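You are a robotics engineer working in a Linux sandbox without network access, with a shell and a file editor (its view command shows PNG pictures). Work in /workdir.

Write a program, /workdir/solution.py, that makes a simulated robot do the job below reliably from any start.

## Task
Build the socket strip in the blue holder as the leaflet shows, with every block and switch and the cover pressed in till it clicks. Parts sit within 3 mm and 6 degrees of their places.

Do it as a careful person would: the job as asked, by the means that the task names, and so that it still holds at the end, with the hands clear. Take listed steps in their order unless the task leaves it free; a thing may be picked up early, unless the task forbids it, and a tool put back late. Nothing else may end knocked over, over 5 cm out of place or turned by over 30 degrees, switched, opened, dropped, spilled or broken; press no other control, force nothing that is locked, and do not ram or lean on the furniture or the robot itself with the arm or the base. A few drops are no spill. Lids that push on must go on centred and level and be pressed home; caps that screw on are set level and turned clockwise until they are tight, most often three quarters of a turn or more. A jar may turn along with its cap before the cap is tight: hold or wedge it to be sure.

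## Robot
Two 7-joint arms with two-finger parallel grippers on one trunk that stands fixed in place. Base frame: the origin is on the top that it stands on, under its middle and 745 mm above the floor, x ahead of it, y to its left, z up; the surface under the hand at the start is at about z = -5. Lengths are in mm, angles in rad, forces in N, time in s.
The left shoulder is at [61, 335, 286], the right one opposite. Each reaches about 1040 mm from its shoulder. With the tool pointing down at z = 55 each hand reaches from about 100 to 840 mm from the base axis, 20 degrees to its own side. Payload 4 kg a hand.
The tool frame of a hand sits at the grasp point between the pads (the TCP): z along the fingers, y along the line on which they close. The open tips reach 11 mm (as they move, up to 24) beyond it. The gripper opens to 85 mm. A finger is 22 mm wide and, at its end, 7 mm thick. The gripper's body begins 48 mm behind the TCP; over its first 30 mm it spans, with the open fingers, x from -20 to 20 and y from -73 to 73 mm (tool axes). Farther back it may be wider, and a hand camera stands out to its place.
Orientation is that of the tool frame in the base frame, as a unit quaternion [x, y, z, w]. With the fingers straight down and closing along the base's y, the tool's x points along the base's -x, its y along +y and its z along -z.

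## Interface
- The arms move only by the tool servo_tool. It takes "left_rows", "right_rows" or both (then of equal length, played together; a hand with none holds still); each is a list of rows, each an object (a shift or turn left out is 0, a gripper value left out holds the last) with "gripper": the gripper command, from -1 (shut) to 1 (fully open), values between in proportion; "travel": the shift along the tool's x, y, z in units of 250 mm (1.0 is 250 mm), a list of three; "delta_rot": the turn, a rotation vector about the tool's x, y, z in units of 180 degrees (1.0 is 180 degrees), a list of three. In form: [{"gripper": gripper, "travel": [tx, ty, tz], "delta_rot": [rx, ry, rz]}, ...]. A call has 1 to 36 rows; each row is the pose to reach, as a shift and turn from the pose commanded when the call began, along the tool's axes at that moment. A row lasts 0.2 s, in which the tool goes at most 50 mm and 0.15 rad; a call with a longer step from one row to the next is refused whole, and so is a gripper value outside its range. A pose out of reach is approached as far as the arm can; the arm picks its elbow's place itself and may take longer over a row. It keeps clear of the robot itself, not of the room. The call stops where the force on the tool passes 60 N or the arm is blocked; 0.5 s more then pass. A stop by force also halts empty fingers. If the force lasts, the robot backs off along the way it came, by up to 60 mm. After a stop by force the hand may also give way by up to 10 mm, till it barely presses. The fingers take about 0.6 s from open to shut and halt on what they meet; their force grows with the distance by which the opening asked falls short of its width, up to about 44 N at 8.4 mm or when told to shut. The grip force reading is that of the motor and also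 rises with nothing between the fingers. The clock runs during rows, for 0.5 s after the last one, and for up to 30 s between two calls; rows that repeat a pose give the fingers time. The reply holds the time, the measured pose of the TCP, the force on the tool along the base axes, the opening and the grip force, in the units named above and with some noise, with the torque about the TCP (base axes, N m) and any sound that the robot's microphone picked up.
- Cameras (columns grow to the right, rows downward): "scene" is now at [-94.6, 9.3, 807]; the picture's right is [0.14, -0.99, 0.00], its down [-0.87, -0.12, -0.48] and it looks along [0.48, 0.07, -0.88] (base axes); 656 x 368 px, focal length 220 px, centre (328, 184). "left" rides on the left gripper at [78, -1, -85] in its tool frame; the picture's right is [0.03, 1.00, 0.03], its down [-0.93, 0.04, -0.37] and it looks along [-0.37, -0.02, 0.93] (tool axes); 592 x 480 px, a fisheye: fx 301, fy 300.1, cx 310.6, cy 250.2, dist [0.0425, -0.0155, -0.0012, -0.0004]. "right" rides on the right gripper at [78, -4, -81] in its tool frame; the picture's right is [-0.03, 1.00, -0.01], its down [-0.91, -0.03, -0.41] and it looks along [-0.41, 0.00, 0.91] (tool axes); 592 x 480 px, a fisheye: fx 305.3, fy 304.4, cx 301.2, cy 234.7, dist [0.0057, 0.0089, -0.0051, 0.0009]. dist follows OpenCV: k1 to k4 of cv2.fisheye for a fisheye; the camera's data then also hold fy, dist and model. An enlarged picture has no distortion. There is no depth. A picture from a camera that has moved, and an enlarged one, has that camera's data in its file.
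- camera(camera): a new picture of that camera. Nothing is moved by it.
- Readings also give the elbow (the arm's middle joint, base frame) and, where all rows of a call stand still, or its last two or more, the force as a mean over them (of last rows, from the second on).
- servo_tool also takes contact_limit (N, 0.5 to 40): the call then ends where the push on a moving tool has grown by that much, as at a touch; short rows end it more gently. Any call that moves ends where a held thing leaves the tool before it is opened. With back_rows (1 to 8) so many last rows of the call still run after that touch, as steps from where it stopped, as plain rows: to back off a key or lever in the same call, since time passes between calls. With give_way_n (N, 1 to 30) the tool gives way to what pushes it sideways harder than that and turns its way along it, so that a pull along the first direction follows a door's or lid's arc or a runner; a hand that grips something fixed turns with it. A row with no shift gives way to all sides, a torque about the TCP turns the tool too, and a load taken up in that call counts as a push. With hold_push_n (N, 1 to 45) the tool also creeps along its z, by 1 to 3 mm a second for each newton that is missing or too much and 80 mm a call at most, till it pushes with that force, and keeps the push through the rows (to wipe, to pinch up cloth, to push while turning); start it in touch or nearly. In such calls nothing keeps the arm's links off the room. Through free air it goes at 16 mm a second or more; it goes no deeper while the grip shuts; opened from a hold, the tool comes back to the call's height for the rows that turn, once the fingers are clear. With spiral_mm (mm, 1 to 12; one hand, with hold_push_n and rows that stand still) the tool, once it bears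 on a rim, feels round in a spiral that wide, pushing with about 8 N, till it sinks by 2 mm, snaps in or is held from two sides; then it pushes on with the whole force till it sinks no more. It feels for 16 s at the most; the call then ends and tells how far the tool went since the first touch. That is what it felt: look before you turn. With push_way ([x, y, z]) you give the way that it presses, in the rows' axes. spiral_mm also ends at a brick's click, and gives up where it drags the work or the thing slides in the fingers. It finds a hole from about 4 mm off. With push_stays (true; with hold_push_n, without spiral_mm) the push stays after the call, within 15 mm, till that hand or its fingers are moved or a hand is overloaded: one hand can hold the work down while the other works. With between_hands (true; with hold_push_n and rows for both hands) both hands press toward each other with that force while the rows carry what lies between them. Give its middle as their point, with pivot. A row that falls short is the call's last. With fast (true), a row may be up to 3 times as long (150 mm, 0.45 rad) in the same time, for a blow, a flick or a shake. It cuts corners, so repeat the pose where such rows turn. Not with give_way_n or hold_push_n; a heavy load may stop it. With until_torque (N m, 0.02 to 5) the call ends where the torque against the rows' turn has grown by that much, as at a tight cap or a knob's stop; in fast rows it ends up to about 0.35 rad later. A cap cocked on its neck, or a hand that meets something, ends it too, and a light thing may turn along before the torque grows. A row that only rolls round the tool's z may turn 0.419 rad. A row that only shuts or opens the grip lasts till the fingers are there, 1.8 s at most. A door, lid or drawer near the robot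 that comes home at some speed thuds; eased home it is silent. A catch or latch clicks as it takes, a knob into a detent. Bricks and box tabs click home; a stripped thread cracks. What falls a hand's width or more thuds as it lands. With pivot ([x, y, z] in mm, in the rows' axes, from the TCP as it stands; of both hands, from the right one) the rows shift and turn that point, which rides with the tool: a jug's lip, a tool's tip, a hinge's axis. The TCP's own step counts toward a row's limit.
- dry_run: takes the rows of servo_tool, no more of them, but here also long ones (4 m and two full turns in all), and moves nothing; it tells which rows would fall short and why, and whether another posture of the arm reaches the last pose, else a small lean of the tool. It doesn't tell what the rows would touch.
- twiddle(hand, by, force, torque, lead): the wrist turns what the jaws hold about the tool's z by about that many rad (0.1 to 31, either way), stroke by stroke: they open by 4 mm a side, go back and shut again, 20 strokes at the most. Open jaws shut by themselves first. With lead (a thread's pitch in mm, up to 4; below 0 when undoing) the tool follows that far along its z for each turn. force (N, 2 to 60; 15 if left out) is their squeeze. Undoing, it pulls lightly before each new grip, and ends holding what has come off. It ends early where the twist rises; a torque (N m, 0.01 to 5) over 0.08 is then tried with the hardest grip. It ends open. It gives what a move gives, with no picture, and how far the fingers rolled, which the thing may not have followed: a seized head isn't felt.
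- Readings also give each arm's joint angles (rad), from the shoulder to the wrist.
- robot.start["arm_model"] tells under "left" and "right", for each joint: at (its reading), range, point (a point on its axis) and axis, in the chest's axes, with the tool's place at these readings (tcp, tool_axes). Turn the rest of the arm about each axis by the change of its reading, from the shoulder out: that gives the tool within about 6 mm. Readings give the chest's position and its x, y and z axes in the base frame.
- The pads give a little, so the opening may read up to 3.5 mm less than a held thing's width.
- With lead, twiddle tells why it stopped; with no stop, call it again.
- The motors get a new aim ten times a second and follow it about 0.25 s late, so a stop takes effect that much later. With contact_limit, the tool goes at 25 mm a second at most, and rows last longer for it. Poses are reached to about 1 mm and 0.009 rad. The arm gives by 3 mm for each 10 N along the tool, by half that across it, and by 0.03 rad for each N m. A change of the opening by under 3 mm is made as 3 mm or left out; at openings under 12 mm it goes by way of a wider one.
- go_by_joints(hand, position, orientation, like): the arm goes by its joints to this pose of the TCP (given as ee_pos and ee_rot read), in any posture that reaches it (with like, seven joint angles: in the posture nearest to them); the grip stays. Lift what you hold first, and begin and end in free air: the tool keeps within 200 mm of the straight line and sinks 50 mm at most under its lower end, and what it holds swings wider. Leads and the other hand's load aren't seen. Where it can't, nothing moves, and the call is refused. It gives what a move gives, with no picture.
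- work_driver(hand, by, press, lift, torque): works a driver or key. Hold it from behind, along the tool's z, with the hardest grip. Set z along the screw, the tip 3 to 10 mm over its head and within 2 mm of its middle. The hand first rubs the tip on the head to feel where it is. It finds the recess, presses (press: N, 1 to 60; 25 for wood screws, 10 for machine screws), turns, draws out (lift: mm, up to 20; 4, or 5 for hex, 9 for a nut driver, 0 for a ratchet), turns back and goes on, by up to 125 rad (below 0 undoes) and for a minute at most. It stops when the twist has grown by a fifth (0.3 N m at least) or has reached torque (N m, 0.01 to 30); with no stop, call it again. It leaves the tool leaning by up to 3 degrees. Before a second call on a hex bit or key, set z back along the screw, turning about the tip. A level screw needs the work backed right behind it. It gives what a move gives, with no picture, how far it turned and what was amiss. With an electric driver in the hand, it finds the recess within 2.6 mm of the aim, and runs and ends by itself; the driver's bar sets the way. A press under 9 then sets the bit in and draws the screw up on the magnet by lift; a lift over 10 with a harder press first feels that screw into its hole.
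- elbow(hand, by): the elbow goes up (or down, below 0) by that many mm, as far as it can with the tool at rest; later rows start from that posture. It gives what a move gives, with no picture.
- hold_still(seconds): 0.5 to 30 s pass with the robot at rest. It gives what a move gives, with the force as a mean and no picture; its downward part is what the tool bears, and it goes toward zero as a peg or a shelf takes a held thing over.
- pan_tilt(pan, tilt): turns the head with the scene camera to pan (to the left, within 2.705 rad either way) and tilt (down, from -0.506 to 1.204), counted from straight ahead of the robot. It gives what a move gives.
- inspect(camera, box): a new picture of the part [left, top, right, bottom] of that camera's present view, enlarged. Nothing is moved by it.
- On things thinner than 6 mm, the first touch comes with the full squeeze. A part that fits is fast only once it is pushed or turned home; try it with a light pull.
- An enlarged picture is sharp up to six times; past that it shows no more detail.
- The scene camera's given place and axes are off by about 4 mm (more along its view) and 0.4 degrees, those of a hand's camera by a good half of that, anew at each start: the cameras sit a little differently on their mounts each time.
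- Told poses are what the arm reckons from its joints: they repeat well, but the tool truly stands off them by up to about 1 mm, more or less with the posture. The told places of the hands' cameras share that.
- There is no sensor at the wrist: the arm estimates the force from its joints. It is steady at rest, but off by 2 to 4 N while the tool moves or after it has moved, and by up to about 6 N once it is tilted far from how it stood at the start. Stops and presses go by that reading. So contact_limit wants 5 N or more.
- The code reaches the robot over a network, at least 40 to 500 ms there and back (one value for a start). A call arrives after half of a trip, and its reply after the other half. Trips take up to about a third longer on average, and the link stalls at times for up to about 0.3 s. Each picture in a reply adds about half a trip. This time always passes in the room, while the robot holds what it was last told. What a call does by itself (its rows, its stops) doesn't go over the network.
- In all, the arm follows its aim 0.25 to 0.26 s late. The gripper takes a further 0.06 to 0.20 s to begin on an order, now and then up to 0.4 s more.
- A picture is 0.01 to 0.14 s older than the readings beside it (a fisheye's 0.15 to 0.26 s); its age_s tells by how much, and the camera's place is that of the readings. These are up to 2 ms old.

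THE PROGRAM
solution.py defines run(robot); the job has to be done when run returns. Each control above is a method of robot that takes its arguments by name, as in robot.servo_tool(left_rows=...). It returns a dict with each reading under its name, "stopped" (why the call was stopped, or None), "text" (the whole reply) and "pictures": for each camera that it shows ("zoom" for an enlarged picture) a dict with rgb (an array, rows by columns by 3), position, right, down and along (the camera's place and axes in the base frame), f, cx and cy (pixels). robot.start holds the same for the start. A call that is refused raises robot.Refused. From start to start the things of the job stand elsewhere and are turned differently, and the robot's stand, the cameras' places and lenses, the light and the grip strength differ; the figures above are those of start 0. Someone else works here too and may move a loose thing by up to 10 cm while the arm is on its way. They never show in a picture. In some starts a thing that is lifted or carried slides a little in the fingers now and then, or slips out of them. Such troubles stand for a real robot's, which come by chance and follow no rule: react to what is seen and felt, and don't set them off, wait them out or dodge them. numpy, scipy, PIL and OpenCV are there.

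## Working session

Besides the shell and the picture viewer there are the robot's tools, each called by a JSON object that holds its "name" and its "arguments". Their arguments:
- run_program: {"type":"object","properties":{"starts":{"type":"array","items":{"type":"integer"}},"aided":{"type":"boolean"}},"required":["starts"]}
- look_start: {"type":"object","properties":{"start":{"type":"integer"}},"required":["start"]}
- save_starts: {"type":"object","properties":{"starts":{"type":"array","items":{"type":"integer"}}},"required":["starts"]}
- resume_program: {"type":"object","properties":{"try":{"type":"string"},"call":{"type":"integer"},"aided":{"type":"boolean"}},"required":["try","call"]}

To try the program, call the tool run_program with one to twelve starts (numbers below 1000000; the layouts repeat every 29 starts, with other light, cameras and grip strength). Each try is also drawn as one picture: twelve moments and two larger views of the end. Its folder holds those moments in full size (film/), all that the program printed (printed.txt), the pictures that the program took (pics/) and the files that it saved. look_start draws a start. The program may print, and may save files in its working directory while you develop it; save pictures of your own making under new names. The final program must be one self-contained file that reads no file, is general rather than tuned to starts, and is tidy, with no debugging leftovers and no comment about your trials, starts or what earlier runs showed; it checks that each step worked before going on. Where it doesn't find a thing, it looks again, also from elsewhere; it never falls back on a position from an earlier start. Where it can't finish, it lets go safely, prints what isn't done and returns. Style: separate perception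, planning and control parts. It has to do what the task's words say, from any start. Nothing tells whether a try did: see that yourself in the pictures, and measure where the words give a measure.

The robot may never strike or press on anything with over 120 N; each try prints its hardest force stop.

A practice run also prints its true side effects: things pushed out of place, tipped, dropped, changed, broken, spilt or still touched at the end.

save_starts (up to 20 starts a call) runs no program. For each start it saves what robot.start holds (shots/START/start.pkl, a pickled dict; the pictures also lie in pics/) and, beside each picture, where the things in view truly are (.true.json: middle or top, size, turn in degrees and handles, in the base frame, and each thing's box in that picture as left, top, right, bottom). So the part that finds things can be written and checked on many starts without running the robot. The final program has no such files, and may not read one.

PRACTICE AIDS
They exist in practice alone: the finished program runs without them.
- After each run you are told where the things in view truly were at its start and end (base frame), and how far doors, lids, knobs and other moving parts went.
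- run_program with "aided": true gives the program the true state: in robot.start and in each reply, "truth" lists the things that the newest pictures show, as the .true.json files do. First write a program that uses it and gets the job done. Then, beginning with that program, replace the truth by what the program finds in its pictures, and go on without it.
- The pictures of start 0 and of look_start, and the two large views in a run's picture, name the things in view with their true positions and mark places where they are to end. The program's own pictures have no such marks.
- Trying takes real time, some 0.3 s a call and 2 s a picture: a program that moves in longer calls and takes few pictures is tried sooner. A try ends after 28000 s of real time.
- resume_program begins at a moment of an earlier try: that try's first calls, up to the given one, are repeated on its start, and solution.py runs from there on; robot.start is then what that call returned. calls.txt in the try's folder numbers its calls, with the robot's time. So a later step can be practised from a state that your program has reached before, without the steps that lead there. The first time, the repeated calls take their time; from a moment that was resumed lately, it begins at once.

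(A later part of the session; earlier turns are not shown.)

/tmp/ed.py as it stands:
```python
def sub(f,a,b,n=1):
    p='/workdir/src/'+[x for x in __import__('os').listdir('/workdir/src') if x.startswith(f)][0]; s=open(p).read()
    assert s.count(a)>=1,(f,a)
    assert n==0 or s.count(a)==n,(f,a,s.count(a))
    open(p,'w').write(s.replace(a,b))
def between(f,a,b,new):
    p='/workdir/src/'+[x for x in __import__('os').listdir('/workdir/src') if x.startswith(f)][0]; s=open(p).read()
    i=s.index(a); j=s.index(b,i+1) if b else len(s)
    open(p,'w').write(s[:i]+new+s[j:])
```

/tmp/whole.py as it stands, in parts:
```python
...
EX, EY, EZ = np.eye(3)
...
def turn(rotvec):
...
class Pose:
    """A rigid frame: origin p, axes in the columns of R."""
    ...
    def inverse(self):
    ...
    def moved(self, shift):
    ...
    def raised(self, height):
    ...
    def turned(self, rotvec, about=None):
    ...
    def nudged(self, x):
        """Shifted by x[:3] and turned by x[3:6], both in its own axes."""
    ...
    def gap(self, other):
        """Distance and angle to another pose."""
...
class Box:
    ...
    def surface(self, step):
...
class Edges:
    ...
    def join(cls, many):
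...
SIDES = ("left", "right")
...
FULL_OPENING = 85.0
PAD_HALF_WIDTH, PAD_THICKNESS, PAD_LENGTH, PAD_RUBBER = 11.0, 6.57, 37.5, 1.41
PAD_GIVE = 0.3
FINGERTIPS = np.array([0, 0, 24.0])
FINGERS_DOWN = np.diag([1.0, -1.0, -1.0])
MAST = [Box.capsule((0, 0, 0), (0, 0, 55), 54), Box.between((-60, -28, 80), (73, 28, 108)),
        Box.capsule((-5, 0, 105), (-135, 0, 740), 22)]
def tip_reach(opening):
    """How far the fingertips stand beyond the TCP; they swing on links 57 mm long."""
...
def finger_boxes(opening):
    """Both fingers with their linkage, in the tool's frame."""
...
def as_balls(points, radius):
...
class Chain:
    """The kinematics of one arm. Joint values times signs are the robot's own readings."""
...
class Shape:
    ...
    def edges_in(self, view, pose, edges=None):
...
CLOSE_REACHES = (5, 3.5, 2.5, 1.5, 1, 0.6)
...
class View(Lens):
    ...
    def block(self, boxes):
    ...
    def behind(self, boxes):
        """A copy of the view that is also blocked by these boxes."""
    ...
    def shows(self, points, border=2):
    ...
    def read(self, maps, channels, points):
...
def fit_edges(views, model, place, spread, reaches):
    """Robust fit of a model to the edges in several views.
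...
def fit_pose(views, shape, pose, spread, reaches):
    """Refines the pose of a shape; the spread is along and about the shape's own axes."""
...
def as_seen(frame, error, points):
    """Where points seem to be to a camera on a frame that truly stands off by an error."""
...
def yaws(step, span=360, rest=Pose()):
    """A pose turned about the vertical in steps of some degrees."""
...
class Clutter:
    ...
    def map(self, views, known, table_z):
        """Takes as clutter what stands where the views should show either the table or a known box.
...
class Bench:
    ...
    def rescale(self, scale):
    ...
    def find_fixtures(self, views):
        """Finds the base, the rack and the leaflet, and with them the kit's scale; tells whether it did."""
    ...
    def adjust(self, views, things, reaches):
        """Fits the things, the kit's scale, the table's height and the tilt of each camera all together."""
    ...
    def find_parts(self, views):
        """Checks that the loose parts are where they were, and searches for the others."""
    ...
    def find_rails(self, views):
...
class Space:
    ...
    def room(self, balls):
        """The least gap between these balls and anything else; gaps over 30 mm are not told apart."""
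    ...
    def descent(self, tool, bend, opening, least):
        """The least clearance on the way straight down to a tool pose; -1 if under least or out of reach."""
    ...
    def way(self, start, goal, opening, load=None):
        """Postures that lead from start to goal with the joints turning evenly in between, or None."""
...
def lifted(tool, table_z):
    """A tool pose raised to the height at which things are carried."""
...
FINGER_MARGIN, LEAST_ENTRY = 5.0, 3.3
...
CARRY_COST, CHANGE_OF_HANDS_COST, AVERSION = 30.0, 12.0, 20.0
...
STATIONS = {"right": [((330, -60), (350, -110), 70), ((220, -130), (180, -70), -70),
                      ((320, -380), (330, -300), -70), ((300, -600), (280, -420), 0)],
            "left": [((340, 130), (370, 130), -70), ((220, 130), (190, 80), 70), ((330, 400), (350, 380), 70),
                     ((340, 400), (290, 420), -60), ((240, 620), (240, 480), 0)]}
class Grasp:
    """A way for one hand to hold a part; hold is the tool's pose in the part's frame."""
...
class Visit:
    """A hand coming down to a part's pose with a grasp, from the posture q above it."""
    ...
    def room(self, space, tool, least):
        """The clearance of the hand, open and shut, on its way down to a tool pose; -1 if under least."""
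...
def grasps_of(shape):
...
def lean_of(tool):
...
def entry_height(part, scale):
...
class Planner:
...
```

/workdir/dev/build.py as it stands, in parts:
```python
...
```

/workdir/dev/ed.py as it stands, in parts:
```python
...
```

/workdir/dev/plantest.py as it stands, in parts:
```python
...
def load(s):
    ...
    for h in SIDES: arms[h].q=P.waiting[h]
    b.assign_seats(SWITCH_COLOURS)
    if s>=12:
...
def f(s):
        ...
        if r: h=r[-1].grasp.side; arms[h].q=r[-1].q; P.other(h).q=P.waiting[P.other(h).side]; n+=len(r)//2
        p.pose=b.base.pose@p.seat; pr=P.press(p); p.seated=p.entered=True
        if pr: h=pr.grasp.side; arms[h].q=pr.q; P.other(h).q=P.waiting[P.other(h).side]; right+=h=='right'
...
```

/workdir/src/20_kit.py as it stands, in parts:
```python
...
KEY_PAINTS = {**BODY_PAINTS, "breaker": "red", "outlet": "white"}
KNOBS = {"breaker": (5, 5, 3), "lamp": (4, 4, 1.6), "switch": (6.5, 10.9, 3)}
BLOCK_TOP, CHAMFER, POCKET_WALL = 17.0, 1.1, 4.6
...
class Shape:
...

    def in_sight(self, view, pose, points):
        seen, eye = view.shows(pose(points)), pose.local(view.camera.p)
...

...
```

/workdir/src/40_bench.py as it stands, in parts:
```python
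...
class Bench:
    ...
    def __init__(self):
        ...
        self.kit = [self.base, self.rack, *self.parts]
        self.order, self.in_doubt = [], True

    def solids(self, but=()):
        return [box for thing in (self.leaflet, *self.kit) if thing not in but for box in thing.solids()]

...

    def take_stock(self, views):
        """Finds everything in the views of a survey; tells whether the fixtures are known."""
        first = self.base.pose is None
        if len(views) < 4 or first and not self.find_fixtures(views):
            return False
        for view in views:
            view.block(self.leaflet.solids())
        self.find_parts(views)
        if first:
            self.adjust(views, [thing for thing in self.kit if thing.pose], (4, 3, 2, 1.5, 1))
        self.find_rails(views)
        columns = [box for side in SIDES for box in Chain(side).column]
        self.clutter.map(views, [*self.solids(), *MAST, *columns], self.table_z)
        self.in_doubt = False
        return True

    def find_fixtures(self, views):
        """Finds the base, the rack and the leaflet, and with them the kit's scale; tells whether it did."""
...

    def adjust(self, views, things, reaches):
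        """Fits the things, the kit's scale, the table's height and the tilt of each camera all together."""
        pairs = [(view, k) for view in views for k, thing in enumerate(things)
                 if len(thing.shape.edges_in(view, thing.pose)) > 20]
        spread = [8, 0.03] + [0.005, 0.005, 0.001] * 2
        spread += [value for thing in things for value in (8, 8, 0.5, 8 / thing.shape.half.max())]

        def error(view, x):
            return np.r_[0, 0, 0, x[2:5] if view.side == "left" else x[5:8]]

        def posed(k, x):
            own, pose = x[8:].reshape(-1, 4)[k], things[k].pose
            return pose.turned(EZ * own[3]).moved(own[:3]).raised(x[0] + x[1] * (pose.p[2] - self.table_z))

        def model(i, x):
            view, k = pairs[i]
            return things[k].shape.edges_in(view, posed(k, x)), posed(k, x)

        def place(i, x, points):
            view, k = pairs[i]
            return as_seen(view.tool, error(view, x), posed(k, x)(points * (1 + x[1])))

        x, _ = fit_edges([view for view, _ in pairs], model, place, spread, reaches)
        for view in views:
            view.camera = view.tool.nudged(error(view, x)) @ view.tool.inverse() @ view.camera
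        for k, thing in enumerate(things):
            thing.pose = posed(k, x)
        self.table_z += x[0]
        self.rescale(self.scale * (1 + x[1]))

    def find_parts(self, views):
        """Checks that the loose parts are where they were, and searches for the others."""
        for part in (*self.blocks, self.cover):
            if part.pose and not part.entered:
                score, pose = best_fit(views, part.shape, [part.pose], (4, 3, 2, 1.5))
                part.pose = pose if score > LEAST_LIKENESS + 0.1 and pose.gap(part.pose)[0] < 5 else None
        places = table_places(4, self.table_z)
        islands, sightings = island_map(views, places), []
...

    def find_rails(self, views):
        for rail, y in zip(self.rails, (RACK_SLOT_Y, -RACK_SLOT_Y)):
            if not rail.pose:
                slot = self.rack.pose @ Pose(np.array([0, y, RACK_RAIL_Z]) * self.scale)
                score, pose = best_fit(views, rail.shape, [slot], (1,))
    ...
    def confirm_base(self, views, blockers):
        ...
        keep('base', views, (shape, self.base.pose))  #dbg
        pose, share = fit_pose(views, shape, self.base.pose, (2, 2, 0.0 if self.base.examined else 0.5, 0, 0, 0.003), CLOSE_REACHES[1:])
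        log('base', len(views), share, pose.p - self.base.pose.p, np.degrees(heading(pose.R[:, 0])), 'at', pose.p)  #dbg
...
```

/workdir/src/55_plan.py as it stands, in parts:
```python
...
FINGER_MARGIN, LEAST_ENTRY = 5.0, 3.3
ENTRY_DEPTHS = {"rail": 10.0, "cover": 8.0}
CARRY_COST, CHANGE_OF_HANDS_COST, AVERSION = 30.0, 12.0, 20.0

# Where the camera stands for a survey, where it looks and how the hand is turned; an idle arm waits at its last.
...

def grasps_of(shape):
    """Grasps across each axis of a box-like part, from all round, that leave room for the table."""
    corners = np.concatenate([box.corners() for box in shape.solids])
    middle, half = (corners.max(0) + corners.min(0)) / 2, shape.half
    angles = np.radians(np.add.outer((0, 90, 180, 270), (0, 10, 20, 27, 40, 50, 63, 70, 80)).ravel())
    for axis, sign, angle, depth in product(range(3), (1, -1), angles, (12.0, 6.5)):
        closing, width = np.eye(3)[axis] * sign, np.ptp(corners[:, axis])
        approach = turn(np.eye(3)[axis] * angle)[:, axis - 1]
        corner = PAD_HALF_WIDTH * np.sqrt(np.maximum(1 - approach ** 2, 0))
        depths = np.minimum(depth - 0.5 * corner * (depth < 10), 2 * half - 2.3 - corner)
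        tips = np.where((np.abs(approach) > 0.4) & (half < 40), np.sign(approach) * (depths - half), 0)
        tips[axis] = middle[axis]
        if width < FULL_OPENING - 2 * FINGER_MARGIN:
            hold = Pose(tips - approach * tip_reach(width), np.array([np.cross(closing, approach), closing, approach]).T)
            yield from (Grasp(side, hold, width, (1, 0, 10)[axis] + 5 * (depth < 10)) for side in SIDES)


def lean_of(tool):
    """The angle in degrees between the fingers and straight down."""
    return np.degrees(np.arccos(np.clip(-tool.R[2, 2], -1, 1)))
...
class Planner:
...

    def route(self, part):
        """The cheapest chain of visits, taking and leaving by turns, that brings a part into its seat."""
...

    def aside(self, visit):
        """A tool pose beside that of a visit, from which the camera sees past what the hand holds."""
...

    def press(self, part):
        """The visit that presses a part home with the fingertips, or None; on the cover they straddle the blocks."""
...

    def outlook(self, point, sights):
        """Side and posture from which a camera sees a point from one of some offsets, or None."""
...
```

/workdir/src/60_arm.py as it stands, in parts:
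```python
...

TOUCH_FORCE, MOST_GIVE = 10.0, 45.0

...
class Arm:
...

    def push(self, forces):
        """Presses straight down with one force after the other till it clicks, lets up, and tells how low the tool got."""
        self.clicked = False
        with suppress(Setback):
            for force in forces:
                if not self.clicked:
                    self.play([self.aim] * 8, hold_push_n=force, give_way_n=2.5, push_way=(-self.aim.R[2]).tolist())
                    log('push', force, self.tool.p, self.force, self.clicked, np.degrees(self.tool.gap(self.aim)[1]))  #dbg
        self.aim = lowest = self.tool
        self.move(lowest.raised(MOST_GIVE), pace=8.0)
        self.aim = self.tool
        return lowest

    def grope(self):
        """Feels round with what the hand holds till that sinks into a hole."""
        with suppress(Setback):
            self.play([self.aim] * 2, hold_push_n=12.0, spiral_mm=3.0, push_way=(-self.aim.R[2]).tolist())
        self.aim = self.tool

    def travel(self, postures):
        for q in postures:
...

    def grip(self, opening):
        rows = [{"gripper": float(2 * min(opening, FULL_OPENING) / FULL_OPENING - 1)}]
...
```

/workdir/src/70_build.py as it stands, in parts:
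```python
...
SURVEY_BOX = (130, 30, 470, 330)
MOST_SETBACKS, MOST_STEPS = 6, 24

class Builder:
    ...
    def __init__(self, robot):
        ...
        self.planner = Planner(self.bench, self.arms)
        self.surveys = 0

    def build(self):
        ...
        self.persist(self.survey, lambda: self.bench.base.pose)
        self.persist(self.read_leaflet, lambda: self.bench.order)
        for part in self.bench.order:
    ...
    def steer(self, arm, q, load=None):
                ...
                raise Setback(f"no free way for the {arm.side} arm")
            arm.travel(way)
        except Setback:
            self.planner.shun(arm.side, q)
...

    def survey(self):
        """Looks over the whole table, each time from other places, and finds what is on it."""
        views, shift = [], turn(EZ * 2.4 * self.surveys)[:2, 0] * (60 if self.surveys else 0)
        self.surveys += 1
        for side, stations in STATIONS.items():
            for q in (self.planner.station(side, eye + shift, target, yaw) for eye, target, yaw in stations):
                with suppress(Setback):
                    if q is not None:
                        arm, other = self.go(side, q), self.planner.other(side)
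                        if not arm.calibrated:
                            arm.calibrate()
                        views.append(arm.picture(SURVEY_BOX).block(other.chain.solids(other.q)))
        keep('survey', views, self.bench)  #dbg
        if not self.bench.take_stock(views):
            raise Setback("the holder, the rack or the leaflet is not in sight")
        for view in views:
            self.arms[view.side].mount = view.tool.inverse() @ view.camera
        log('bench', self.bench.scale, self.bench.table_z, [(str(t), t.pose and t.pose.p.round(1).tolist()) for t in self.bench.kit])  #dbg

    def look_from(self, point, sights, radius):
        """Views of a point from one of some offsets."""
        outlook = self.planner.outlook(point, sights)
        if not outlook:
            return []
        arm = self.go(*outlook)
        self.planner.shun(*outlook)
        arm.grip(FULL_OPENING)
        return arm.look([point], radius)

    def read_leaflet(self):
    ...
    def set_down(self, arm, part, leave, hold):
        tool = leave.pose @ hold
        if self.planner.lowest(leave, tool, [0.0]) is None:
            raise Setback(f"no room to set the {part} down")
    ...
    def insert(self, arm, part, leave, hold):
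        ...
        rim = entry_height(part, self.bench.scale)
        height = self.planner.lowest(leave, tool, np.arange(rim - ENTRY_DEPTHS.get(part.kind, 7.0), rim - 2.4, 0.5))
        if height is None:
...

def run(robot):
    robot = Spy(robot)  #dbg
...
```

```bash
cd /workdir && cp -r src /tmp/src_020 && cat > /tmp/e.py <<'EOF'
exec(open('/workdir/dev/ed.py').read())
# ---- bench: no own heights; level by touch
between('40','    def adjust(self','    def find_parts','''    def adjust(self, views, things, reaches):
        """Fits the things, the kit's scale, the table's height and the tilt of each camera all together."""
        pairs = [(view, k) for view in views for k, thing in enumerate(things)
                 if len(thing.shape.edges_in(view, thing.pose)) > 20]
        spread = [0 if self.touched else 8, 0.03] + [0.005, 0.005, 0.001] * 2
        spread += [value for thing in things for value in (8, 8, 8 / thing.shape.half.max())]

        def error(view, x):
            return np.r_[0, 0, 0, x[2:5] if view.side == "left" else x[5:8]]

        def posed(k, x):
            (*shift, yaw), pose = x[8:].reshape(-1, 3)[k], things[k].pose
            return pose.turned(EZ * yaw).moved([*shift, x[0] + x[1] * (pose.p[2] - self.table_z)])

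        def model(i, x):
            view, k = pairs[i]
            return things[k].shape.edges_in(view, posed(k, x)), posed(k, x)

        def place(i, x, points):
            view, k = pairs[i]
            return as_seen(view.tool, error(view, x), posed(k, x)(points * (1 + x[1])))

        x, _ = fit_edges([view for view, _ in pairs], model, place, spread, reaches)
        for view in views:
            view.camera = view.tool.nudged(error(view, x)) @ view.tool.inverse() @ view.camera
        for k, thing in enumerate(things):
            thing.pose = posed(k, x)
        self.table_z += x[0]
        self.rescale(self.scale * (1 + x[1]))

    def level(self, rise):
        """Corrects all heights by what a touch has shown."""
        self.table_z, self.touched = self.table_z + rise, True
        for thing in self.known():
            thing.pose = thing.pose.raised(rise)

''')
sub('40','self.order, self.in_doubt = [], True','self.order, self.in_doubt, self.touched = [], True, False')
sub('40','''    def solids(self, but=()):''','''    def known(self):
        return [thing for thing in self.kit if thing.pose]

    def solids(self, but=()):''')
sub('40','[thing for thing in self.kit if thing.pose], (4','self.known(), (4')
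sub('40','''fit_pose(views, shape, self.base.pose, (2, 2, 0.0 if self.base.examined else 0.5, 0, 0, 0.003), CLOSE_REACHES[1:])''','''fit_pose(views, shape, self.base.pose, (2, 2, 0, 0, 0, 0.003), CLOSE_REACHES[1:])''')
# ---- grasps with offsets along long parts
between('55','def grasps_of','def lean_of','''def grasps_of(shape):
    """Grasps across each axis of a box-like part, from all round, that leave room for the table."""
    corners = np.concatenate([box.corners() for box in shape.solids])
    middle, half = (corners.max(0) + corners.min(0)) / 2, shape.half
    angles = np.radians(np.add.outer((0, 90, 180, 270), (0, 10, 20, 27, 40, 50, 63, 70, 80)).ravel())
    for axis, sign, angle, depth, offset in product(range(3), (1, -1), angles, (12.0, 6.5), shape.offsets()):
        closing, width = np.eye(3)[axis] * sign, np.ptp(corners[:, axis])
        approach = turn(np.eye(3)[axis] * angle)[:, axis - 1]
        corner = PAD_HALF_WIDTH * np.sqrt(np.maximum(1 - approach ** 2, 0))
        depths = np.minimum(depth - 0.5 * corner * (depth < 10), 2 * half - 2.3 - corner)
        tips = np.where((np.abs(approach) > 0.4) & (half < 40), np.sign(approach) * (depths - half), offset * EX)
        tips[axis] = middle[axis]
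        if width < FULL_OPENING - 2 * FINGER_MARGIN:
            hold = Pose(tips - approach * tip_reach(width), np.array([np.cross(closing, approach), closing, approach]).T)
            cost = (1, 0, 10)[axis] + 5 * (depth < 10) + (offset / 12) ** 2
            yield from (Grasp(side, hold, width, cost) for side in SIDES)


''')
sub('20','''    def in_sight(self''','''    def offsets(self):
        """How far from its middle a hand may take or press the thing."""
        return (0, 30, -30, 60, -60, 90, -90) if self.half[0] > 40 else (0,)

    def in_sight(self''')
between('55','    def route(self','    def aside(self','''    def visits(self, grasp, pose, after, into_seat=False):
        """The visits that a grasp allows to a pose, each with its cost."""
        _, slant, down = pose.R[2] @ grasp.hold.R
        if abs(slant) < 0.3 and down < (-0.85 if into_seat else -0.4):
            tool = lifted(pose @ grasp.hold, self.bench.table_z)
            cost = (lean_of(tool) / 10) ** 2 * (5 if into_seat else 0.2 if down < -0.6 else 0.8)
            for travel, q in self.postures(grasp.side, tool, after):
                yield cost + (CARRY_COST + grasp.cost) / 2 + travel, Visit(grasp, pose, q, into_seat)

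    def route(self, part):
        """The cheapest chain of visits, taking and leaving by turns, that brings a part into its seat."""
        spaces = {side: self.space(side, [part]) for side in SIDES}
        grasps, rests = list(grasps_of(part.shape)), self.rests(part, spaces["left"])
        seats, last_costs = yaws(180, rest=self.bench.base.pose @ part.seat)[part.kind == "cover":], {}
        for grasp, seat in product(grasps, seats):
            for cost, visit in self.visits(grasp, seat, None, True):
                cost += self.hazard(spaces[grasp.side], part, visit)
                if cost < last_costs.get(grasp, np.inf):
                    last_costs[grasp] = cost

        def next_visits(chain):
            last = chain[-1] if chain else None
            if len(chain) % 2:
                options = [(last.grasp, pose) for pose in rests + seats * (last.grasp in last_costs)]
            else:
                options = [(grasp, last.pose if last else part.pose) for grasp in grasps]
            return [step for grasp, pose in options for step in self.visits(grasp, pose, last, pose in seats)]

        def still_to_pay(chain):
            last = chain[-1]
            if last.into_seat or len(chain) % 2 and last.grasp in last_costs:
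                return 0.0 if last.into_seat else last_costs[last.grasp]
            if len(chain) % 2:
                carries = 1 + np.searchsorted((66, 156), lean_of(last.grasp.hold))
            else:
                carries = 1.5 - round(last.pose.R[2, 2])
            return min(last_costs.values()) + 1.7 * CARRY_COST * carries

        order, done = count(), set()
        queue = [(0.0, next(order), 0.0, [], True)]
        while last_costs and queue and len(done) < MOST_STATES:
            _, _, cost, chain, checked = heappop(queue)
            state = chain and (chain[-1].grasp if len(chain) % 2 else chain[-1].pose) or None
            if state in done:
                continue
            if not checked:
                steps = [(self.hazard(spaces[chain[-1].grasp.side], part, chain[-1]), chain)]
            elif chain and chain[-1].into_seat:
                log('route',part,cost,len(done),[(v.grasp.side[0],round(lean_of(v.pose@v.grasp.hold)),round(v.grasp.width),int(v.grasp.cost),*v.pose.p[:2].round().astype(int).tolist()) for v in chain])  #dbg
                return chain
            else:
                done.add(state)
                steps = [(extra, chain + [visit]) for extra, visit in next_visits(chain)]
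            for extra, longer in steps:
                if extra < np.inf:
                    heappush(queue, (cost + extra + still_to_pay(longer), next(order), cost + extra, longer, not checked))
        return None

    def lowest(self, grasp, tool, heights):
        """The first of some heights over a tool pose at which the fingers have room to let go, or None."""
        space = self.space(grasp.side)
        fingers = np.concatenate([box.surface(3) for opening in (grasp.width, grasp.opening)
                                  for box in finger_boxes(opening)[:4]])
        for height in heights:
            points = tool.raised(height)(fingers)
            if space.room(as_balls(points, 0)) > -1 and points[:, 2].min() > self.bench.table_z:
                return height
        return None

''')
sub('55','CARRY_COST, CHANGE_OF_HANDS_COST, AVERSION = 30.0, 12.0, 20.0','CARRY_COST, CHANGE_OF_HANDS_COST, AVERSION = 30.0, 12.0, 20.0\nMOST_STATES = 600')
between('55','    def press(self','    def outlook','''    def press(self, thing, pose):
        """The visit that presses on a thing with the fingertips, or None; on wide things they straddle the pockets.

        An arm that reaches far gives too much for a firm press."""
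        spaces, options = {side: self.space(side, self.bench.kit) for side in SIDES}, []
        top = max(box.corners()[:, 2].max() for box in thing.shape.solids)
        width = 40 * self.bench.scale if thing in (self.bench.base, self.bench.cover) else 0.0
        for side, rest, lean, offset in product(SIDES, yaws(180 if width else 90), PRESS_LEANS, thing.shape.offsets()):
            R = rest.R @ turn(EY * np.radians(lean)) @ FINGERS_DOWN
            lowest = EZ * tip_reach(width) - EX * PAD_HALF_WIDTH * np.sign(lean and R[2, 0])
            grasp = Grasp(side, Pose(EX * offset + EZ * top - R @ lowest, R), width)
            reach = np.linalg.norm((pose.p - self.arms[side].chain.shoulder)[:2])
            strain = (lean / 10) ** 2 * 8 + (offset / 6) ** 2 + max(0.0, reach - 420) / 4
            options += [(cost + strain, Visit(grasp, pose, q))
                        for cost, q in self.postures(side, lifted(pose @ grasp.hold, self.bench.table_z))]
        for _, visit in sorted(options, key=lambda option: option[0]):
            if spaces[visit.grasp.side].descent(pose @ visit.grasp.hold, np.sign(visit.q[5]), width, 2.0) > 0:
                log('press', visit.grasp.side, lean_of(visit.grasp.hold), visit.grasp.hold(FINGERTIPS))  #dbg
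                return visit
        return None

''')
sub('55','ENTRY_DEPTHS =','PRESS_LEANS = (0, 7, -7, 14, -14, 20, -20, 27, -27)\nENTRY_DEPTHS =')
EOF
python /tmp/e.py; sed -i 's/pr=P.press(p)/pr=P.press(p,p.pose)/; s/^    b.assign_seats(SWITCH_COLOURS)/    b.assign_seats(SWITCH_COLOURS); b.touched=True\n    for p in b.blocks: p.pose.p[2]=b.table_z+np.abs(p.pose.R[2])@p.shape.half/' dev/plantest.py; time python dev/plantest.py 0 24
```

```text
1 [173. 422.] 27 carries 3 right presses 19s 
0 [271. 382.] 25 carries 0 right presses 20s 
2 [264. 381.] 29 carries 0 right presses 16s 
3 [272. 375.] 28 carries 0 right presses 23s 
4 [244. 269.] 26 carries 1 right presses 24s 
5 [262. 112.] 27 carries 0 right presses 33s 
6 [179. 297.] 27 carries 10 right presses 19s 
8 [227. 255.] 28 carries 1 right presses 28s 
7 [247. 170.] 27 carries 0 right presses 31s 
10 [284. 384.] 27 carries 0 right presses 18s 
9 [237. 231.] 28 carries 1 right presses 28s 
12 [271. 382.] 25 carries 0 right presses 20s 
11 [269. 181.] 29 carries 0 right presses 35s 
13 [173. 422.] 25 carries 2 right presses 15s 
14 [264. 381.] 27 carries 0 right presses 18s 
15 [272. 375.] 28 carries 0 right presses 22s 
16 [244. 269.] 23 carries 1 right presses 23s 
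18 [179. 297.] 25 carries 9 right presses 19s 
17 [262. 112.] 28 carries 1 right presses 34s 
19 [247. 170.] 24 carries 0 right presses 28s fuse[  58 -244]:NONE(1s)pl14
20 [227. 255.] 26 carries 1 right presses 24s 
22 [284. 384.] 24 carries 0 right presses 18s 
21 [237. 231.] 24 carries 1 right presses 28s 
23 [269. 181.] 24 carries 0 right presses 28s 
real	4m54.885s
user	9m26.792s
sys	0m0.371s
```

```bash
cd /workdir && (python dev/plantest.py 36 72 > /tmp/plan36.txt 2>&1 &) ; cat > dev/presses.py <<'EOF'
import re,glob,sys,numpy as np
from collections import defaultdict
G=defaultdict(list)
for f in sorted(glob.glob(f'/workdir/runs/{sys.argv[1]}_*/log.txt')):
    P=[]
    for l in open(f):
        w=l.split('] ',1)[1] if '] ' in l else l
        if w.startswith('-- '): part=w.split()[-1]
        if w.startswith('press '): side=w.split()[1][0]+str(round(float(w.split()[2]))); P=[]; ev=''
        if w.startswith('EVENT') and 'stopped' in w: ev='!'
        m=re.match(r'push (\d+) \[(.*?)\] \[.*?\] (\w+)',w)
        if m: P.append((int(m[1]),float(m[2].split()[2]),m[3]=='True'))
        m=re.match(r'proud (\S+) from \[(.*?)\]',w)
        if m:
            z=float(m[2].split()[2]); G[part if 'part' in dir() else 'base'].append(f.split('start')[1].split('/')[0]+side+':'+'/'.join(f"{p[1]-z:.1f}{'*'*p[2]}" for p in P)+(ev and ev+m[1]))
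for k,v in G.items(): print(k,' '.join(v))
EOF
python dev/presses.py 020
```

```text
rail 0r7:-1.4 0r14:-0.2 3r7:-1.6 3r14:-0.2 4r0:0.1 4r0:-0.5 5r0:0.2 5r0:-0.2 7r0:0.4 7r0:-0.5
mains 0l0:6.1/3.8/0.3* 3l0:5.6/0.3* 4l14:5.3/1.1/-0.1* 5l7:4.6/0.6* 7r0:5.2/-0.2*
fuse 0l0:4.8/-0.5* 3l0:0.8/-0.6* 4l14:4.1/-0.6* 5l7:3.5/-1.3* 7r0:6.5/5.2/-0.2*
breaker 0l0:4.6/-0.6* 3l0:3.9/-1.0* 4l14:4.2/-0.5* 5l7:3.9/-1.0* 7r0:5.0/4.5/4.0!1.79
lamp 0l0:2.3/-2.0* 3l0:2.4/-1.9* 4r7:4.2/3.5!4.08 4r14:4.4/3.8/2.9!-1.91 5r0:2.8/-1.5* 7l14:3.3/-2.9*
outlet 0l7:4.9/3.3/-1.0* 0l7:6.0/4.1/-0.3* 0r0:5.8/0.8* 0r0:3.7/-0.8* 3l7:3.3/-0.6* 3l7:3.9/-0.2* 3r0:4.2/-0.0* 3l7:0.1* 4l14:4.5/-0.2* 4l14:5.3/-0.4* 4l7:5.9/3.5/-0.7* 4l0:6.8/4.7/0.4* 5r0:5.9/4.3/-0.2* 5r0:4.9/-0.1* 5r0:6.0/4.5/-0.3* 5r0:4.9/-0.2* 7l7:5.6/3.6/-0.9* 7l0:5.2/0.3* 7l0:4.6/-0.5* 7l0:5.8/3.6/-0.4*
switch 0l0:3.9/-0.7* 0r14:4.7/4.2!4.54 0l7:4.3/3.7/-1.8* 0r0:3.7/-1.0* 0r0:4.3/-0.9* 3l0:3.5/-1.5* 3l7:-0.7* 3l7:-0.7* 3l7:-0.2* 4r0:4.6/3.7/3.3!0.29 4l14:4.5/-1.1* 4l14:4.1/-0.6* 4l0:6.0/-0.5* 5r0:1.1/-1.0* 5r0:4.7/-0.9* 5r0:3.4/-0.9* 5l0:3.3/-0.7*
charger 0r0:4.6/-0.4* 3l0:1.8/-1.0* 4l0:4.3/-0.1* 5r0:5.1/-0.4*
cover 3r7:1.1/-0.2* 4r7:0.0/-0.4/-0.8/-1.1 5r7:0.1/-0.3/-0.9/-1.2
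```

```bash
cd /workdir && cat > /tmp/e.py <<'EOF'
exec(open('/workdir/dev/ed.py').read())
sub('20','KNOBS = {"breaker": (5, 5, 3), "lamp": (4, 4, 1.6), "switch": (6.5, 10.9, 3)}','KNOBS = {"breaker": (5, 5, 2.7), "switch": (6.5, 10.9, 2.7)}')
# ---- arm
between('60','    def push(self','    def grope','''    def push(self, forces):
        """Presses straight down with one force after the other till it clicks, lets up, and tells how low the tool got."""
        self.clicked = False
        with suppress(Setback):
            for force in forces:
                if self.clicked:
                    break
                if force > MOST_HELD_PUSH:
                    self.play([self.aim.raised((MOST_HELD_PUSH - force) * GIVE_PER_NEWTON)] * 4)
                else:
                    self.play([self.aim] * 8, hold_push_n=force, give_way_n=2.5, push_way=(-self.aim.R[2]).tolist())
                log('push', force, self.tool.p, self.force, self.clicked, np.degrees(self.tool.gap(self.aim)[1]))  #dbg
        self.aim = lowest = self.tool
        with suppress(Setback):
            self.move(lowest.raised(MOST_GIVE), pace=8.0)
        self.aim = self.tool
        return lowest

''')
sub('60','TOUCH_FORCE, MOST_GIVE = 10.0, 45.0','TOUCH_FORCE, MOST_HELD_PUSH = 10.0, 45.0\nGIVE_PER_NEWTON, MOST_GIVE = 0.3, 45.0')
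between('60','    def travel(self','    def grip','''    def travel(self, q, splits=2):
        """Goes into a posture by the joints, in shorter stages where the robot refuses the whole way."""
        pose = self.chain.tool(q)
        try:
            self.conclude(self.robot.go_by_joints(hand=self.side, position=pose.p.tolist(),
                                                  orientation=Rotation.from_matrix(pose.R).as_quat().tolist(),
                                                  like=(q * self.chain.signs).tolist()), pose)
        except self.robot.Refused:
            log('refusal', self.side, self.q, q, self.tool.p, pose.p)  #dbg
            if not splits:
                return self.move(pose)
            self.travel((self.q + q) / 2, splits - 1)
            self.travel(q, splits - 1)

''')
sub('38','''        for view in views:
            solid[solid] = ~view.block(known).shows(cells[solid]) | (view.read(view.bare, 0, cells[solid]) == 0)''','''        views = [view.behind(known) for view in views]
        for view in views:
            solid[solid] = ~view.shows(cells[solid]) | (view.read(view.bare, 0, cells[solid]) == 0)''')
between('40','    def take_stock','    def find_fixtures','''    def take_stock(self, views):
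        """Finds everything in the views of a survey; tells whether the fixtures are known."""
        if len(views) < 4 or not (self.base.pose or self.find_fixtures(views)):
            return False
        for view in views:
            view.block(self.leaflet.solids())
        self.find_parts(views)
        if not any(part.entered for part in self.parts):
            self.adjust(views, [thing for thing in self.known() if thing not in self.rails], (4, 3, 2, 1.5, 1))
        self.find_rails(views)
        columns = [box for side in SIDES for box in Chain(side).column]
        self.clutter.map(views, [*self.solids(), *MAST, *columns], self.table_z)
        self.in_doubt = False
        return True

''')
sub('40','''            if not rail.pose:
                slot''','''            if not rail.entered:
                slot''')
# ---- builder
sub('70','''            arm.travel(way)
''','''            for stop in way:
                arm.travel(stop)
''')
sub('70','''        self.surveys = 0
''','''        self.surveys, self.views = 0, []
''')
sub('70','''        self.persist(self.read_leaflet''','''        self.persist(self.touch_base, lambda: self.bench.touched)
        self.persist(self.read_leaflet''')
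between('70','    def survey(self','    def look_from','''    def survey(self):
        """Looks over the whole table, each time from other places, and finds what is on it."""
        self.views, shift = [], turn(EZ * 2.4 * self.surveys)[:2, 0] * (60 if self.surveys else 0)
        self.surveys += 1
        for side, stations in STATIONS.items():
            for q in (self.planner.station(side, eye + shift, target, yaw) for eye, target, yaw in stations):
                with suppress(Setback):
                    if q is not None:
                        arm, other = self.go(side, q), self.planner.other(side)
                        if not arm.calibrated:
                            arm.calibrate()
                        self.views.append(arm.picture(SURVEY_BOX).block(other.chain.solids(other.q)))
        keep('survey', self.views, self.bench)  #dbg
        self.take_stock()

    def take_stock(self):
        if not self.bench.take_stock(self.views):
            raise Setback("the holder, the rack or the leaflet is not in sight")
        for view in self.views:
            self.arms[view.side].mount = view.tool.inverse() @ view.camera
        log('bench', round(self.bench.scale * 100, 2), self.bench.table_z, [(str(t), t.pose and t.pose.p.round(1).tolist()) for t in self.bench.kit])  #dbg

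    def touch_base(self):
        """Feels the true height of the base, and corrects the survey by it."""
        base = self.bench.base
        self.bench.level(self.bear_on(base, base.pose, 12, LIGHT_PRESS)[0] + PAD_GIVE)
        self.take_stock()

''')
sub('70','self.planner.lowest(leave, tool, [0.0])','self.planner.lowest(leave.grasp, tool, [0.0])')
sub('70','self.planner.lowest(leave, tool, np.arange','self.planner.lowest(leave.grasp, tool, np.arange')
between('70','    def press(self','def run(','''    def bear_on(self, thing, pose, height, forces):
        """Presses on a thing with the fingertips from a height above its pose.

        Tells how far above that pose the thing then stood, and whether it clicked."""
        plan = self.planner.press(thing, pose)
        if not plan:
            raise Setback(f"no way to press on the {thing}")
        arm, tool = self.go(plan.grasp.side, plan.q), pose @ plan.grasp.hold
        self.planner.shun(arm.side, plan.q)
        arm.grip(plan.grasp.width)
        self.lower(arm, tool.raised(height))
        proud = arm.push(forces).p[2] - tool.p[2]
        log('proud', proud, 'from', tool.p)  #dbg
        self.rise(arm)
        return proud, arm.clicked

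    def press(self, part):
        """Presses a part home, harder and harder till it clicks; a rail only has to lie on the floor of its slot."""
        seat, rim = self.bench.base.pose @ part.seat, entry_height(part, self.bench.scale)
        for last_try in (False, False, True):
            proud, clicked = self.bear_on(part, seat, *((5, LIGHT_PRESS) if part in self.bench.rails else (rim + 2, FIRM_PRESS)))
            if proud < -4:
                break
            if proud < 2 + clicked and (clicked or last_try or part is not self.bench.cover):
                part.pose, part.seated = seat, True
                return
        part.entered = False
        raise Setback(f"the {part} does not go home")


''')
sub('70','MOST_SETBACKS, MOST_STEPS = 6, 24','LIGHT_PRESS, FIRM_PRESS = (10,), (15, 28, 38, 45, 52)\nMOST_SETBACKS, MOST_STEPS = 8, 30')
EOF
python /tmp/e.py && python dev/build.py && cat /tmp/plan36.txt
```

```text
2056 lines
36 [188. 394.] 23 carries 4 right presses 14s 
37 [253. 440.] 26 carries 0 right presses 18s 
38 [226. 381.] 28 carries 0 right presses 16s 
39 [228. 398.] 28 carries 0 right presses 17s 
```

{"name": "run_program", "arguments": {"starts": [1,2,3,4,6,7,8,9,10,11,29,34], "aided": true}}

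```text
start 1: the program did not end by itself; ended at 91 s after 38 calls; force stops 0; side effects: none; picture: runs/021_start1/film.png
truly, at the start (base frame, mm): brass contact rail middle [243.0, 428.0, 8.0], turned -84.0 degrees; brass contact rail middle [278.0, 432.0, 8.0], turned -84.0 degrees; mains connector middle [237.0, -13.0, 5.0], turned -63.0 degrees; fuse carrier middle [171.0, -132.0, 0.0], turned 11.0 degrees; overload breaker middle [391.0, -10.0, 3.0], turned -178.0 degrees; pilot lamp middle [200.0, 73.0, 0.0], turned 57.0 degrees; red rocker switch middle [75.0, 69.0, 1.0], turned 137.0 degrees; outlet block middle [294.0, 199.0, 11.0], turned -149.0 degrees; yellow rocker switch middle [445.0, -68.0, 1.0], turned 169.0 degrees; outlet block middle [356.0, 61.0, 11.0], turned 96.0 degrees; green rocker switch middle [274.0, 244.0, 1.0], turned -159.0 degrees; outlet block middle [550.0, -79.0, 11.0], turned 176.0 degrees; blue rocker switch middle [181.0, 161.0, 1.0], turned -27.0 degrees; outlet block middle [290.0, 74.0, 11.0], turned -91.0 degrees; charger block middle [292.0, 657.0, 4.0], turned 26.0 degrees; socket strip cover middle [354.0, 411.0, 10.0], turned -80.0 degrees
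truly, at the end (base frame, mm): brass contact rail middle [243.0, 428.0, 8.0], turned -84.0 degrees; brass contact rail middle [278.0, 432.0, 8.0], turned -84.0 degrees; mains connector middle [237.0, -13.0, 5.0], turned -63.0 degrees; fuse carrier middle [171.0, -132.0, 0.0], turned 11.0 degrees; overload breaker middle [391.0, -10.0, 3.0], turned -178.0 degrees; pilot lamp middle [200.0, 73.0, 0.0], turned 57.0 degrees; red rocker switch middle [75.0, 69.0, 1.0], turned 137.0 degrees; outlet block middle [294.0, 199.0, 11.0], turned -149.0 degrees; yellow rocker switch middle [445.0, -68.0, 1.0], turned 169.0 degrees; outlet block middle [356.0, 61.0, 11.0], turned 96.0 degrees; green rocker switch middle [274.0, 244.0, 1.0], turned -159.0 degrees; outlet block middle [550.0, -79.0, 11.0], turned 176.0 degrees; blue rocker switch middle [181.0, 161.0, 1.0], turned -27.0 degrees; outlet block middle [290.0, 74.0, 11.0], turned -91.0 degrees; charger block middle [292.0, 657.0, 4.0], turned 26.0 degrees; socket strip cover middle [354.0, 411.0, 10.0], turned -80.0 degrees

start 2: the simulator could not run this start; take another

start 3: the program did not end by itself; ended at 86 s after 38 calls; force stops 0; side effects: none; picture: runs/021_start3/film.png
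truly, at the start (base frame, mm): brass contact rail middle [344.0, 375.0, 14.0], turned -90.0 degrees; brass contact rail middle [379.0, 375.0, 14.0], turned -90.0 degrees; mains connector middle [314.0, 63.0, 11.0], turned -177.0 degrees; fuse carrier middle [125.0, 259.0, 6.0], turned 95.0 degrees; overload breaker middle [329.0, -5.0, 9.0], turned -92.0 degrees; pilot lamp middle [189.0, 211.0, 6.0], turned -130.0 degrees; red rocker switch middle [415.0, 179.0, 7.0], turned 42.0 degrees; outlet block middle [349.0, 592.0, 17.0], turned -36.0 degrees; yellow rocker switch middle [465.0, 34.0, 7.0], turned 62.0 degrees; outlet block middle [107.0, 77.0, 17.0], turned -179.0 degrees; green rocker switch middle [410.0, 122.0, 7.0], turned -162.0 degrees; outlet block middle [473.0, -236.0, 17.0], turned -148.0 degrees; blue rocker switch middle [197.0, 109.0, 7.0], turned -113.0 degrees; outlet block middle [247.0, -1.0, 17.0], turned -82.0 degrees; charger block middle [331.0, 140.0, 10.0], turned -144.0 degrees; socket strip cover middle [466.0, 411.0, 16.0], turned -96.0 degrees
truly, at the end (base frame, mm): brass contact rail middle [344.0, 375.0, 14.0], turned -90.0 degrees; brass contact rail middle [379.0, 375.0, 14.0], turned -90.0 degrees; mains connector middle [314.0, 63.0, 11.0], turned -177.0 degrees; fuse carrier middle [125.0, 259.0, 6.0], turned 95.0 degrees; overload breaker middle [329.0, -5.0, 9.0], turned -92.0 degrees; pilot lamp middle [189.0, 211.0, 6.0], turned -130.0 degrees; red rocker switch middle [415.0, 179.0, 7.0], turned 42.0 degrees; outlet block middle [349.0, 592.0, 17.0], turned -36.0 degrees; yellow rocker switch middle [465.0, 34.0, 7.0], turned 62.0 degrees; outlet block middle [107.0, 77.0, 17.0], turned -179.0 degrees;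 green rocker switch middle [410.0, 122.0, 7.0], turned -162.0 degrees; outlet block middle [473.0, -236.0, 17.0], turned -148.0 degrees; blue rocker switch middle [197.0, 109.0, 7.0], turned -113.0 degrees; outlet block middle [247.0, -1.0, 17.0], turned -82.0 degrees; charger block middle [331.0, 140.0, 10.0], turned -144.0 degrees; socket strip cover middle [466.0, 411.0, 16.0], turned -96.0 degrees

start 4: the program did not end by itself; ended at 89 s after 38 calls; force stops 0; side effects: none; picture: runs/021_start4/film.png
truly, at the start (base frame, mm): brass contact rail middle [316.0, 274.0, 9.0], turned -86.0 degrees; brass contact rail middle [350.0, 276.0, 9.0], turned -86.0 degrees; mains connector middle [299.0, -8.0, 6.0], turned -29.0 degrees; fuse carrier middle [143.0, -50.0, 1.0], turned -112.0 degrees; overload breaker middle [154.0, 20.0, 4.0], turned -7.0 degrees; pilot lamp middle [110.0, 60.0, 1.0], turned -129.0 degrees; red rocker switch middle [255.0, -26.0, 2.0], turned -59.0 degrees; outlet block middle [156.0, 470.0, 12.0], turned 123.0 degrees; yellow rocker switch middle [249.0, -234.0, 2.0], turned 159.0 degrees; outlet block middle [405.0, 10.0, 12.0], turned -140.0 degrees; green rocker switch middle [324.0, 61.0, 2.0], turned 108.0 degrees; outlet block middle [164.0, -164.0, 12.0], turned 2.0 degrees; blue rocker switch middle [279.0, -186.0, 2.0], turned 69.0 degrees; outlet block middle [405.0, -190.0, 12.0], turned 66.0 degrees; charger block middle [348.0, -44.0, 5.0], turned 2.0 degrees; socket strip cover middle [414.0, 247.0, 11.0], turned -88.0 degrees
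truly, at the end (base frame, mm): brass contact rail middle [316.0, 274.0, 9.0], turned -86.0 degrees; brass contact rail middle [350.0, 276.0, 9.0], turned -86.0 degrees; mains connector middle [299.0, -8.0, 6.0], turned -29.0 degrees; fuse carrier middle [143.0, -50.0, 1.0], turned -112.0 degrees; overload breaker middle [154.0, 20.0, 4.0], turned -7.0 degrees; pilot lamp middle [110.0, 60.0, 1.0], turned -129.0 degrees; red rocker switch middle [255.0, -26.0, 2.0], turned -59.0 degrees; outlet block middle [156.0, 470.0, 12.0], turned 123.0 degrees; yellow rocker switch middle [249.0, -234.0, 2.0], turned 159.0 degrees; outlet block middle [405.0, 10.0, 12.0], turned -140.0 degrees; green rocker switch middle [324.0, 61.0, 2.0], turned 108.0 degrees; outlet block middle [164.0, -164.0, 12.0], turned 2.0 degrees; blue rocker switch middle [279.0, -186.0, 2.0], turned 69.0 degrees; outlet block middle [405.0, -190.0, 12.0], turned 66.0 degrees; charger block middle [348.0, -44.0, 5.0], turned 2.0 degrees; socket strip cover middle [414.0, 247.0, 11.0], turned -88.0 degrees

start 6: the simulator could not run this start; take another

start 7: the simulator could not run this start; take another

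start 8: the program did not end by itself; ended at 98 s after 43 calls; force stops 0; side effects: none; picture: runs/021_start8/film.png
truly, at the start (base frame, mm): brass contact rail middle [299.0, 250.0, 7.0], turned -94.0 degrees; brass contact rail middle [331.0, 248.0, 7.0], turned -94.0 degrees; mains connector middle [157.0, -152.0, 4.0], turned 134.0 degrees; fuse carrier middle [80.0, -106.0, 0.0], turned -34.0 degrees; overload breaker middle [195.0, -43.0, 3.0], turned 21.0 degrees; pilot lamp middle [204.0, 34.0, 0.0], turned -23.0 degrees; red rocker switch middle [487.0, -170.0, 1.0], turned 26.0 degrees; outlet block middle [214.0, 492.0, 10.0], turned -115.0 degrees; yellow rocker switch middle [124.0, -250.0, 1.0], turned -94.0 degrees; outlet block middle [356.0, 10.0, 10.0], turned 55.0 degrees; green rocker switch middle [104.0, 48.0, 1.0], turned 101.0 degrees; outlet block middle [283.0, -14.0, 10.0], turned 178.0 degrees; blue rocker switch middle [310.0, -92.0, 1.0], turned 11.0 degrees; outlet block middle [284.0, -163.0, 10.0], turned 113.0 degrees; charger block middle [354.0, -190.0, 3.0], turned -123.0 degrees; socket strip cover middle [420.0, 235.0, 10.0], turned -98.0 degrees
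truly, at the end (base frame, mm): brass contact rail middle [299.0, 250.0, 7.0], turned -94.0 degrees; brass contact rail middle [331.0, 248.0, 7.0], turned -94.0 degrees; mains connector middle [157.0, -152.0, 4.0], turned 134.0 degrees; fuse carrier middle [80.0, -106.0, 0.0], turned -34.0 degrees; overload breaker middle [195.0, -43.0, 3.0], turned 21.0 degrees; pilot lamp middle [204.0, 34.0, 0.0], turned -23.0 degrees; red rocker switch middle [487.0, -170.0, 1.0], turned 26.0 degrees; outlet block middle [214.0, 492.0, 10.0], turned -115.0 degrees; yellow rocker switch middle [124.0, -250.0, 1.0], turned -94.0 degrees; outlet block middle [356.0, 10.0, 10.0], turned 55.0 degrees; green rocker switch middle [104.0, 48.0, 1.0], turned 101.0 degrees; outlet block middle [283.0, -14.0, 10.0], turned 178.0 degrees; blue rocker switch middle [310.0, -92.0, 1.0], turned 11.0 degrees; outlet block middle [284.0, -163.0, 10.0], turned 113.0 degrees; charger block middle [354.0, -190.0, 3.0], turned -123.0 degrees; socket strip cover middle [420.0, 235.0, 10.0], turned -98.0 degrees

start 9: the simulator could not run this start; take another

start 10: the simulator could not run this start; take another

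start 11: the simulator could not run this start; take another

start 29: the program did not end by itself; ended at 90 s after 38 calls; force stops 0; side effects: none; picture: runs/021_start29/film.png
truly, at the start (base frame, mm): brass contact rail middle [342.0, 380.0, 8.0], turned -92.0 degrees; brass contact rail middle [374.0, 379.0, 8.0], turned -92.0 degrees; mains connector middle [399.0, 567.0, 5.0], turned -165.0 degrees; fuse carrier middle [393.0, 150.0, 0.0], turned -99.0 degrees; overload breaker middle [470.0, 101.0, 3.0], turned -153.0 degrees; pilot lamp middle [485.0, -109.0, 0.0], turned -103.0 degrees; red rocker switch middle [334.0, 207.0, 2.0], turned -47.0 degrees; outlet block middle [68.0, 111.0, 11.0], turned -10.0 degrees; yellow rocker switch middle [379.0, -64.0, 2.0], turned -51.0 degrees; outlet block middle [148.0, -165.0, 11.0], turned -98.0 degrees; green rocker switch middle [400.0, -137.0, 2.0], turned 53.0 degrees; outlet block middle [133.0, 141.0, 11.0], turned -52.0 degrees; blue rocker switch middle [465.0, 8.0, 2.0], turned 140.0 degrees; outlet block middle [225.0, -19.0, 11.0], turned -11.0 degrees; charger block middle [222.0, 77.0, 4.0], turned 39.0 degrees; socket strip cover middle [460.0, 321.0, 10.0], turned -88.0 degrees
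truly, at the end (base frame, mm): brass contact rail middle [342.0, 380.0, 8.0], turned -92.0 degrees; brass contact rail middle [374.0, 379.0, 8.0], turned -92.0 degrees; mains connector middle [399.0, 567.0, 5.0], turned -165.0 degrees; fuse carrier middle [393.0, 150.0, 0.0], turned -99.0 degrees; overload breaker middle [470.0, 101.0, 3.0], turned -153.0 degrees; pilot lamp middle [485.0, -109.0, 0.0], turned -103.0 degrees; red rocker switch middle [334.0, 207.0, 2.0], turned -47.0 degrees; outlet block middle [68.0, 111.0, 11.0], turned -10.0 degrees; yellow rocker switch middle [379.0, -64.0, 2.0], turned -51.0 degrees; outlet block middle [148.0, -165.0, 11.0], turned -98.0 degrees; green rocker switch middle [400.0, -137.0, 2.0], turned 53.0 degrees; outlet block middle [133.0, 141.0, 11.0], turned -52.0 degrees; blue rocker switch middle [465.0, 8.0, 2.0], turned 140.0 degrees; outlet block middle [225.0, -19.0, 11.0], turned -11.0 degrees; charger block middle [222.0, 77.0, 4.0], turned 39.0 degrees; socket strip cover middle [460.0, 321.0, 10.0], turned -88.0 degrees

start 34: the simulator could not run this start; take another
```

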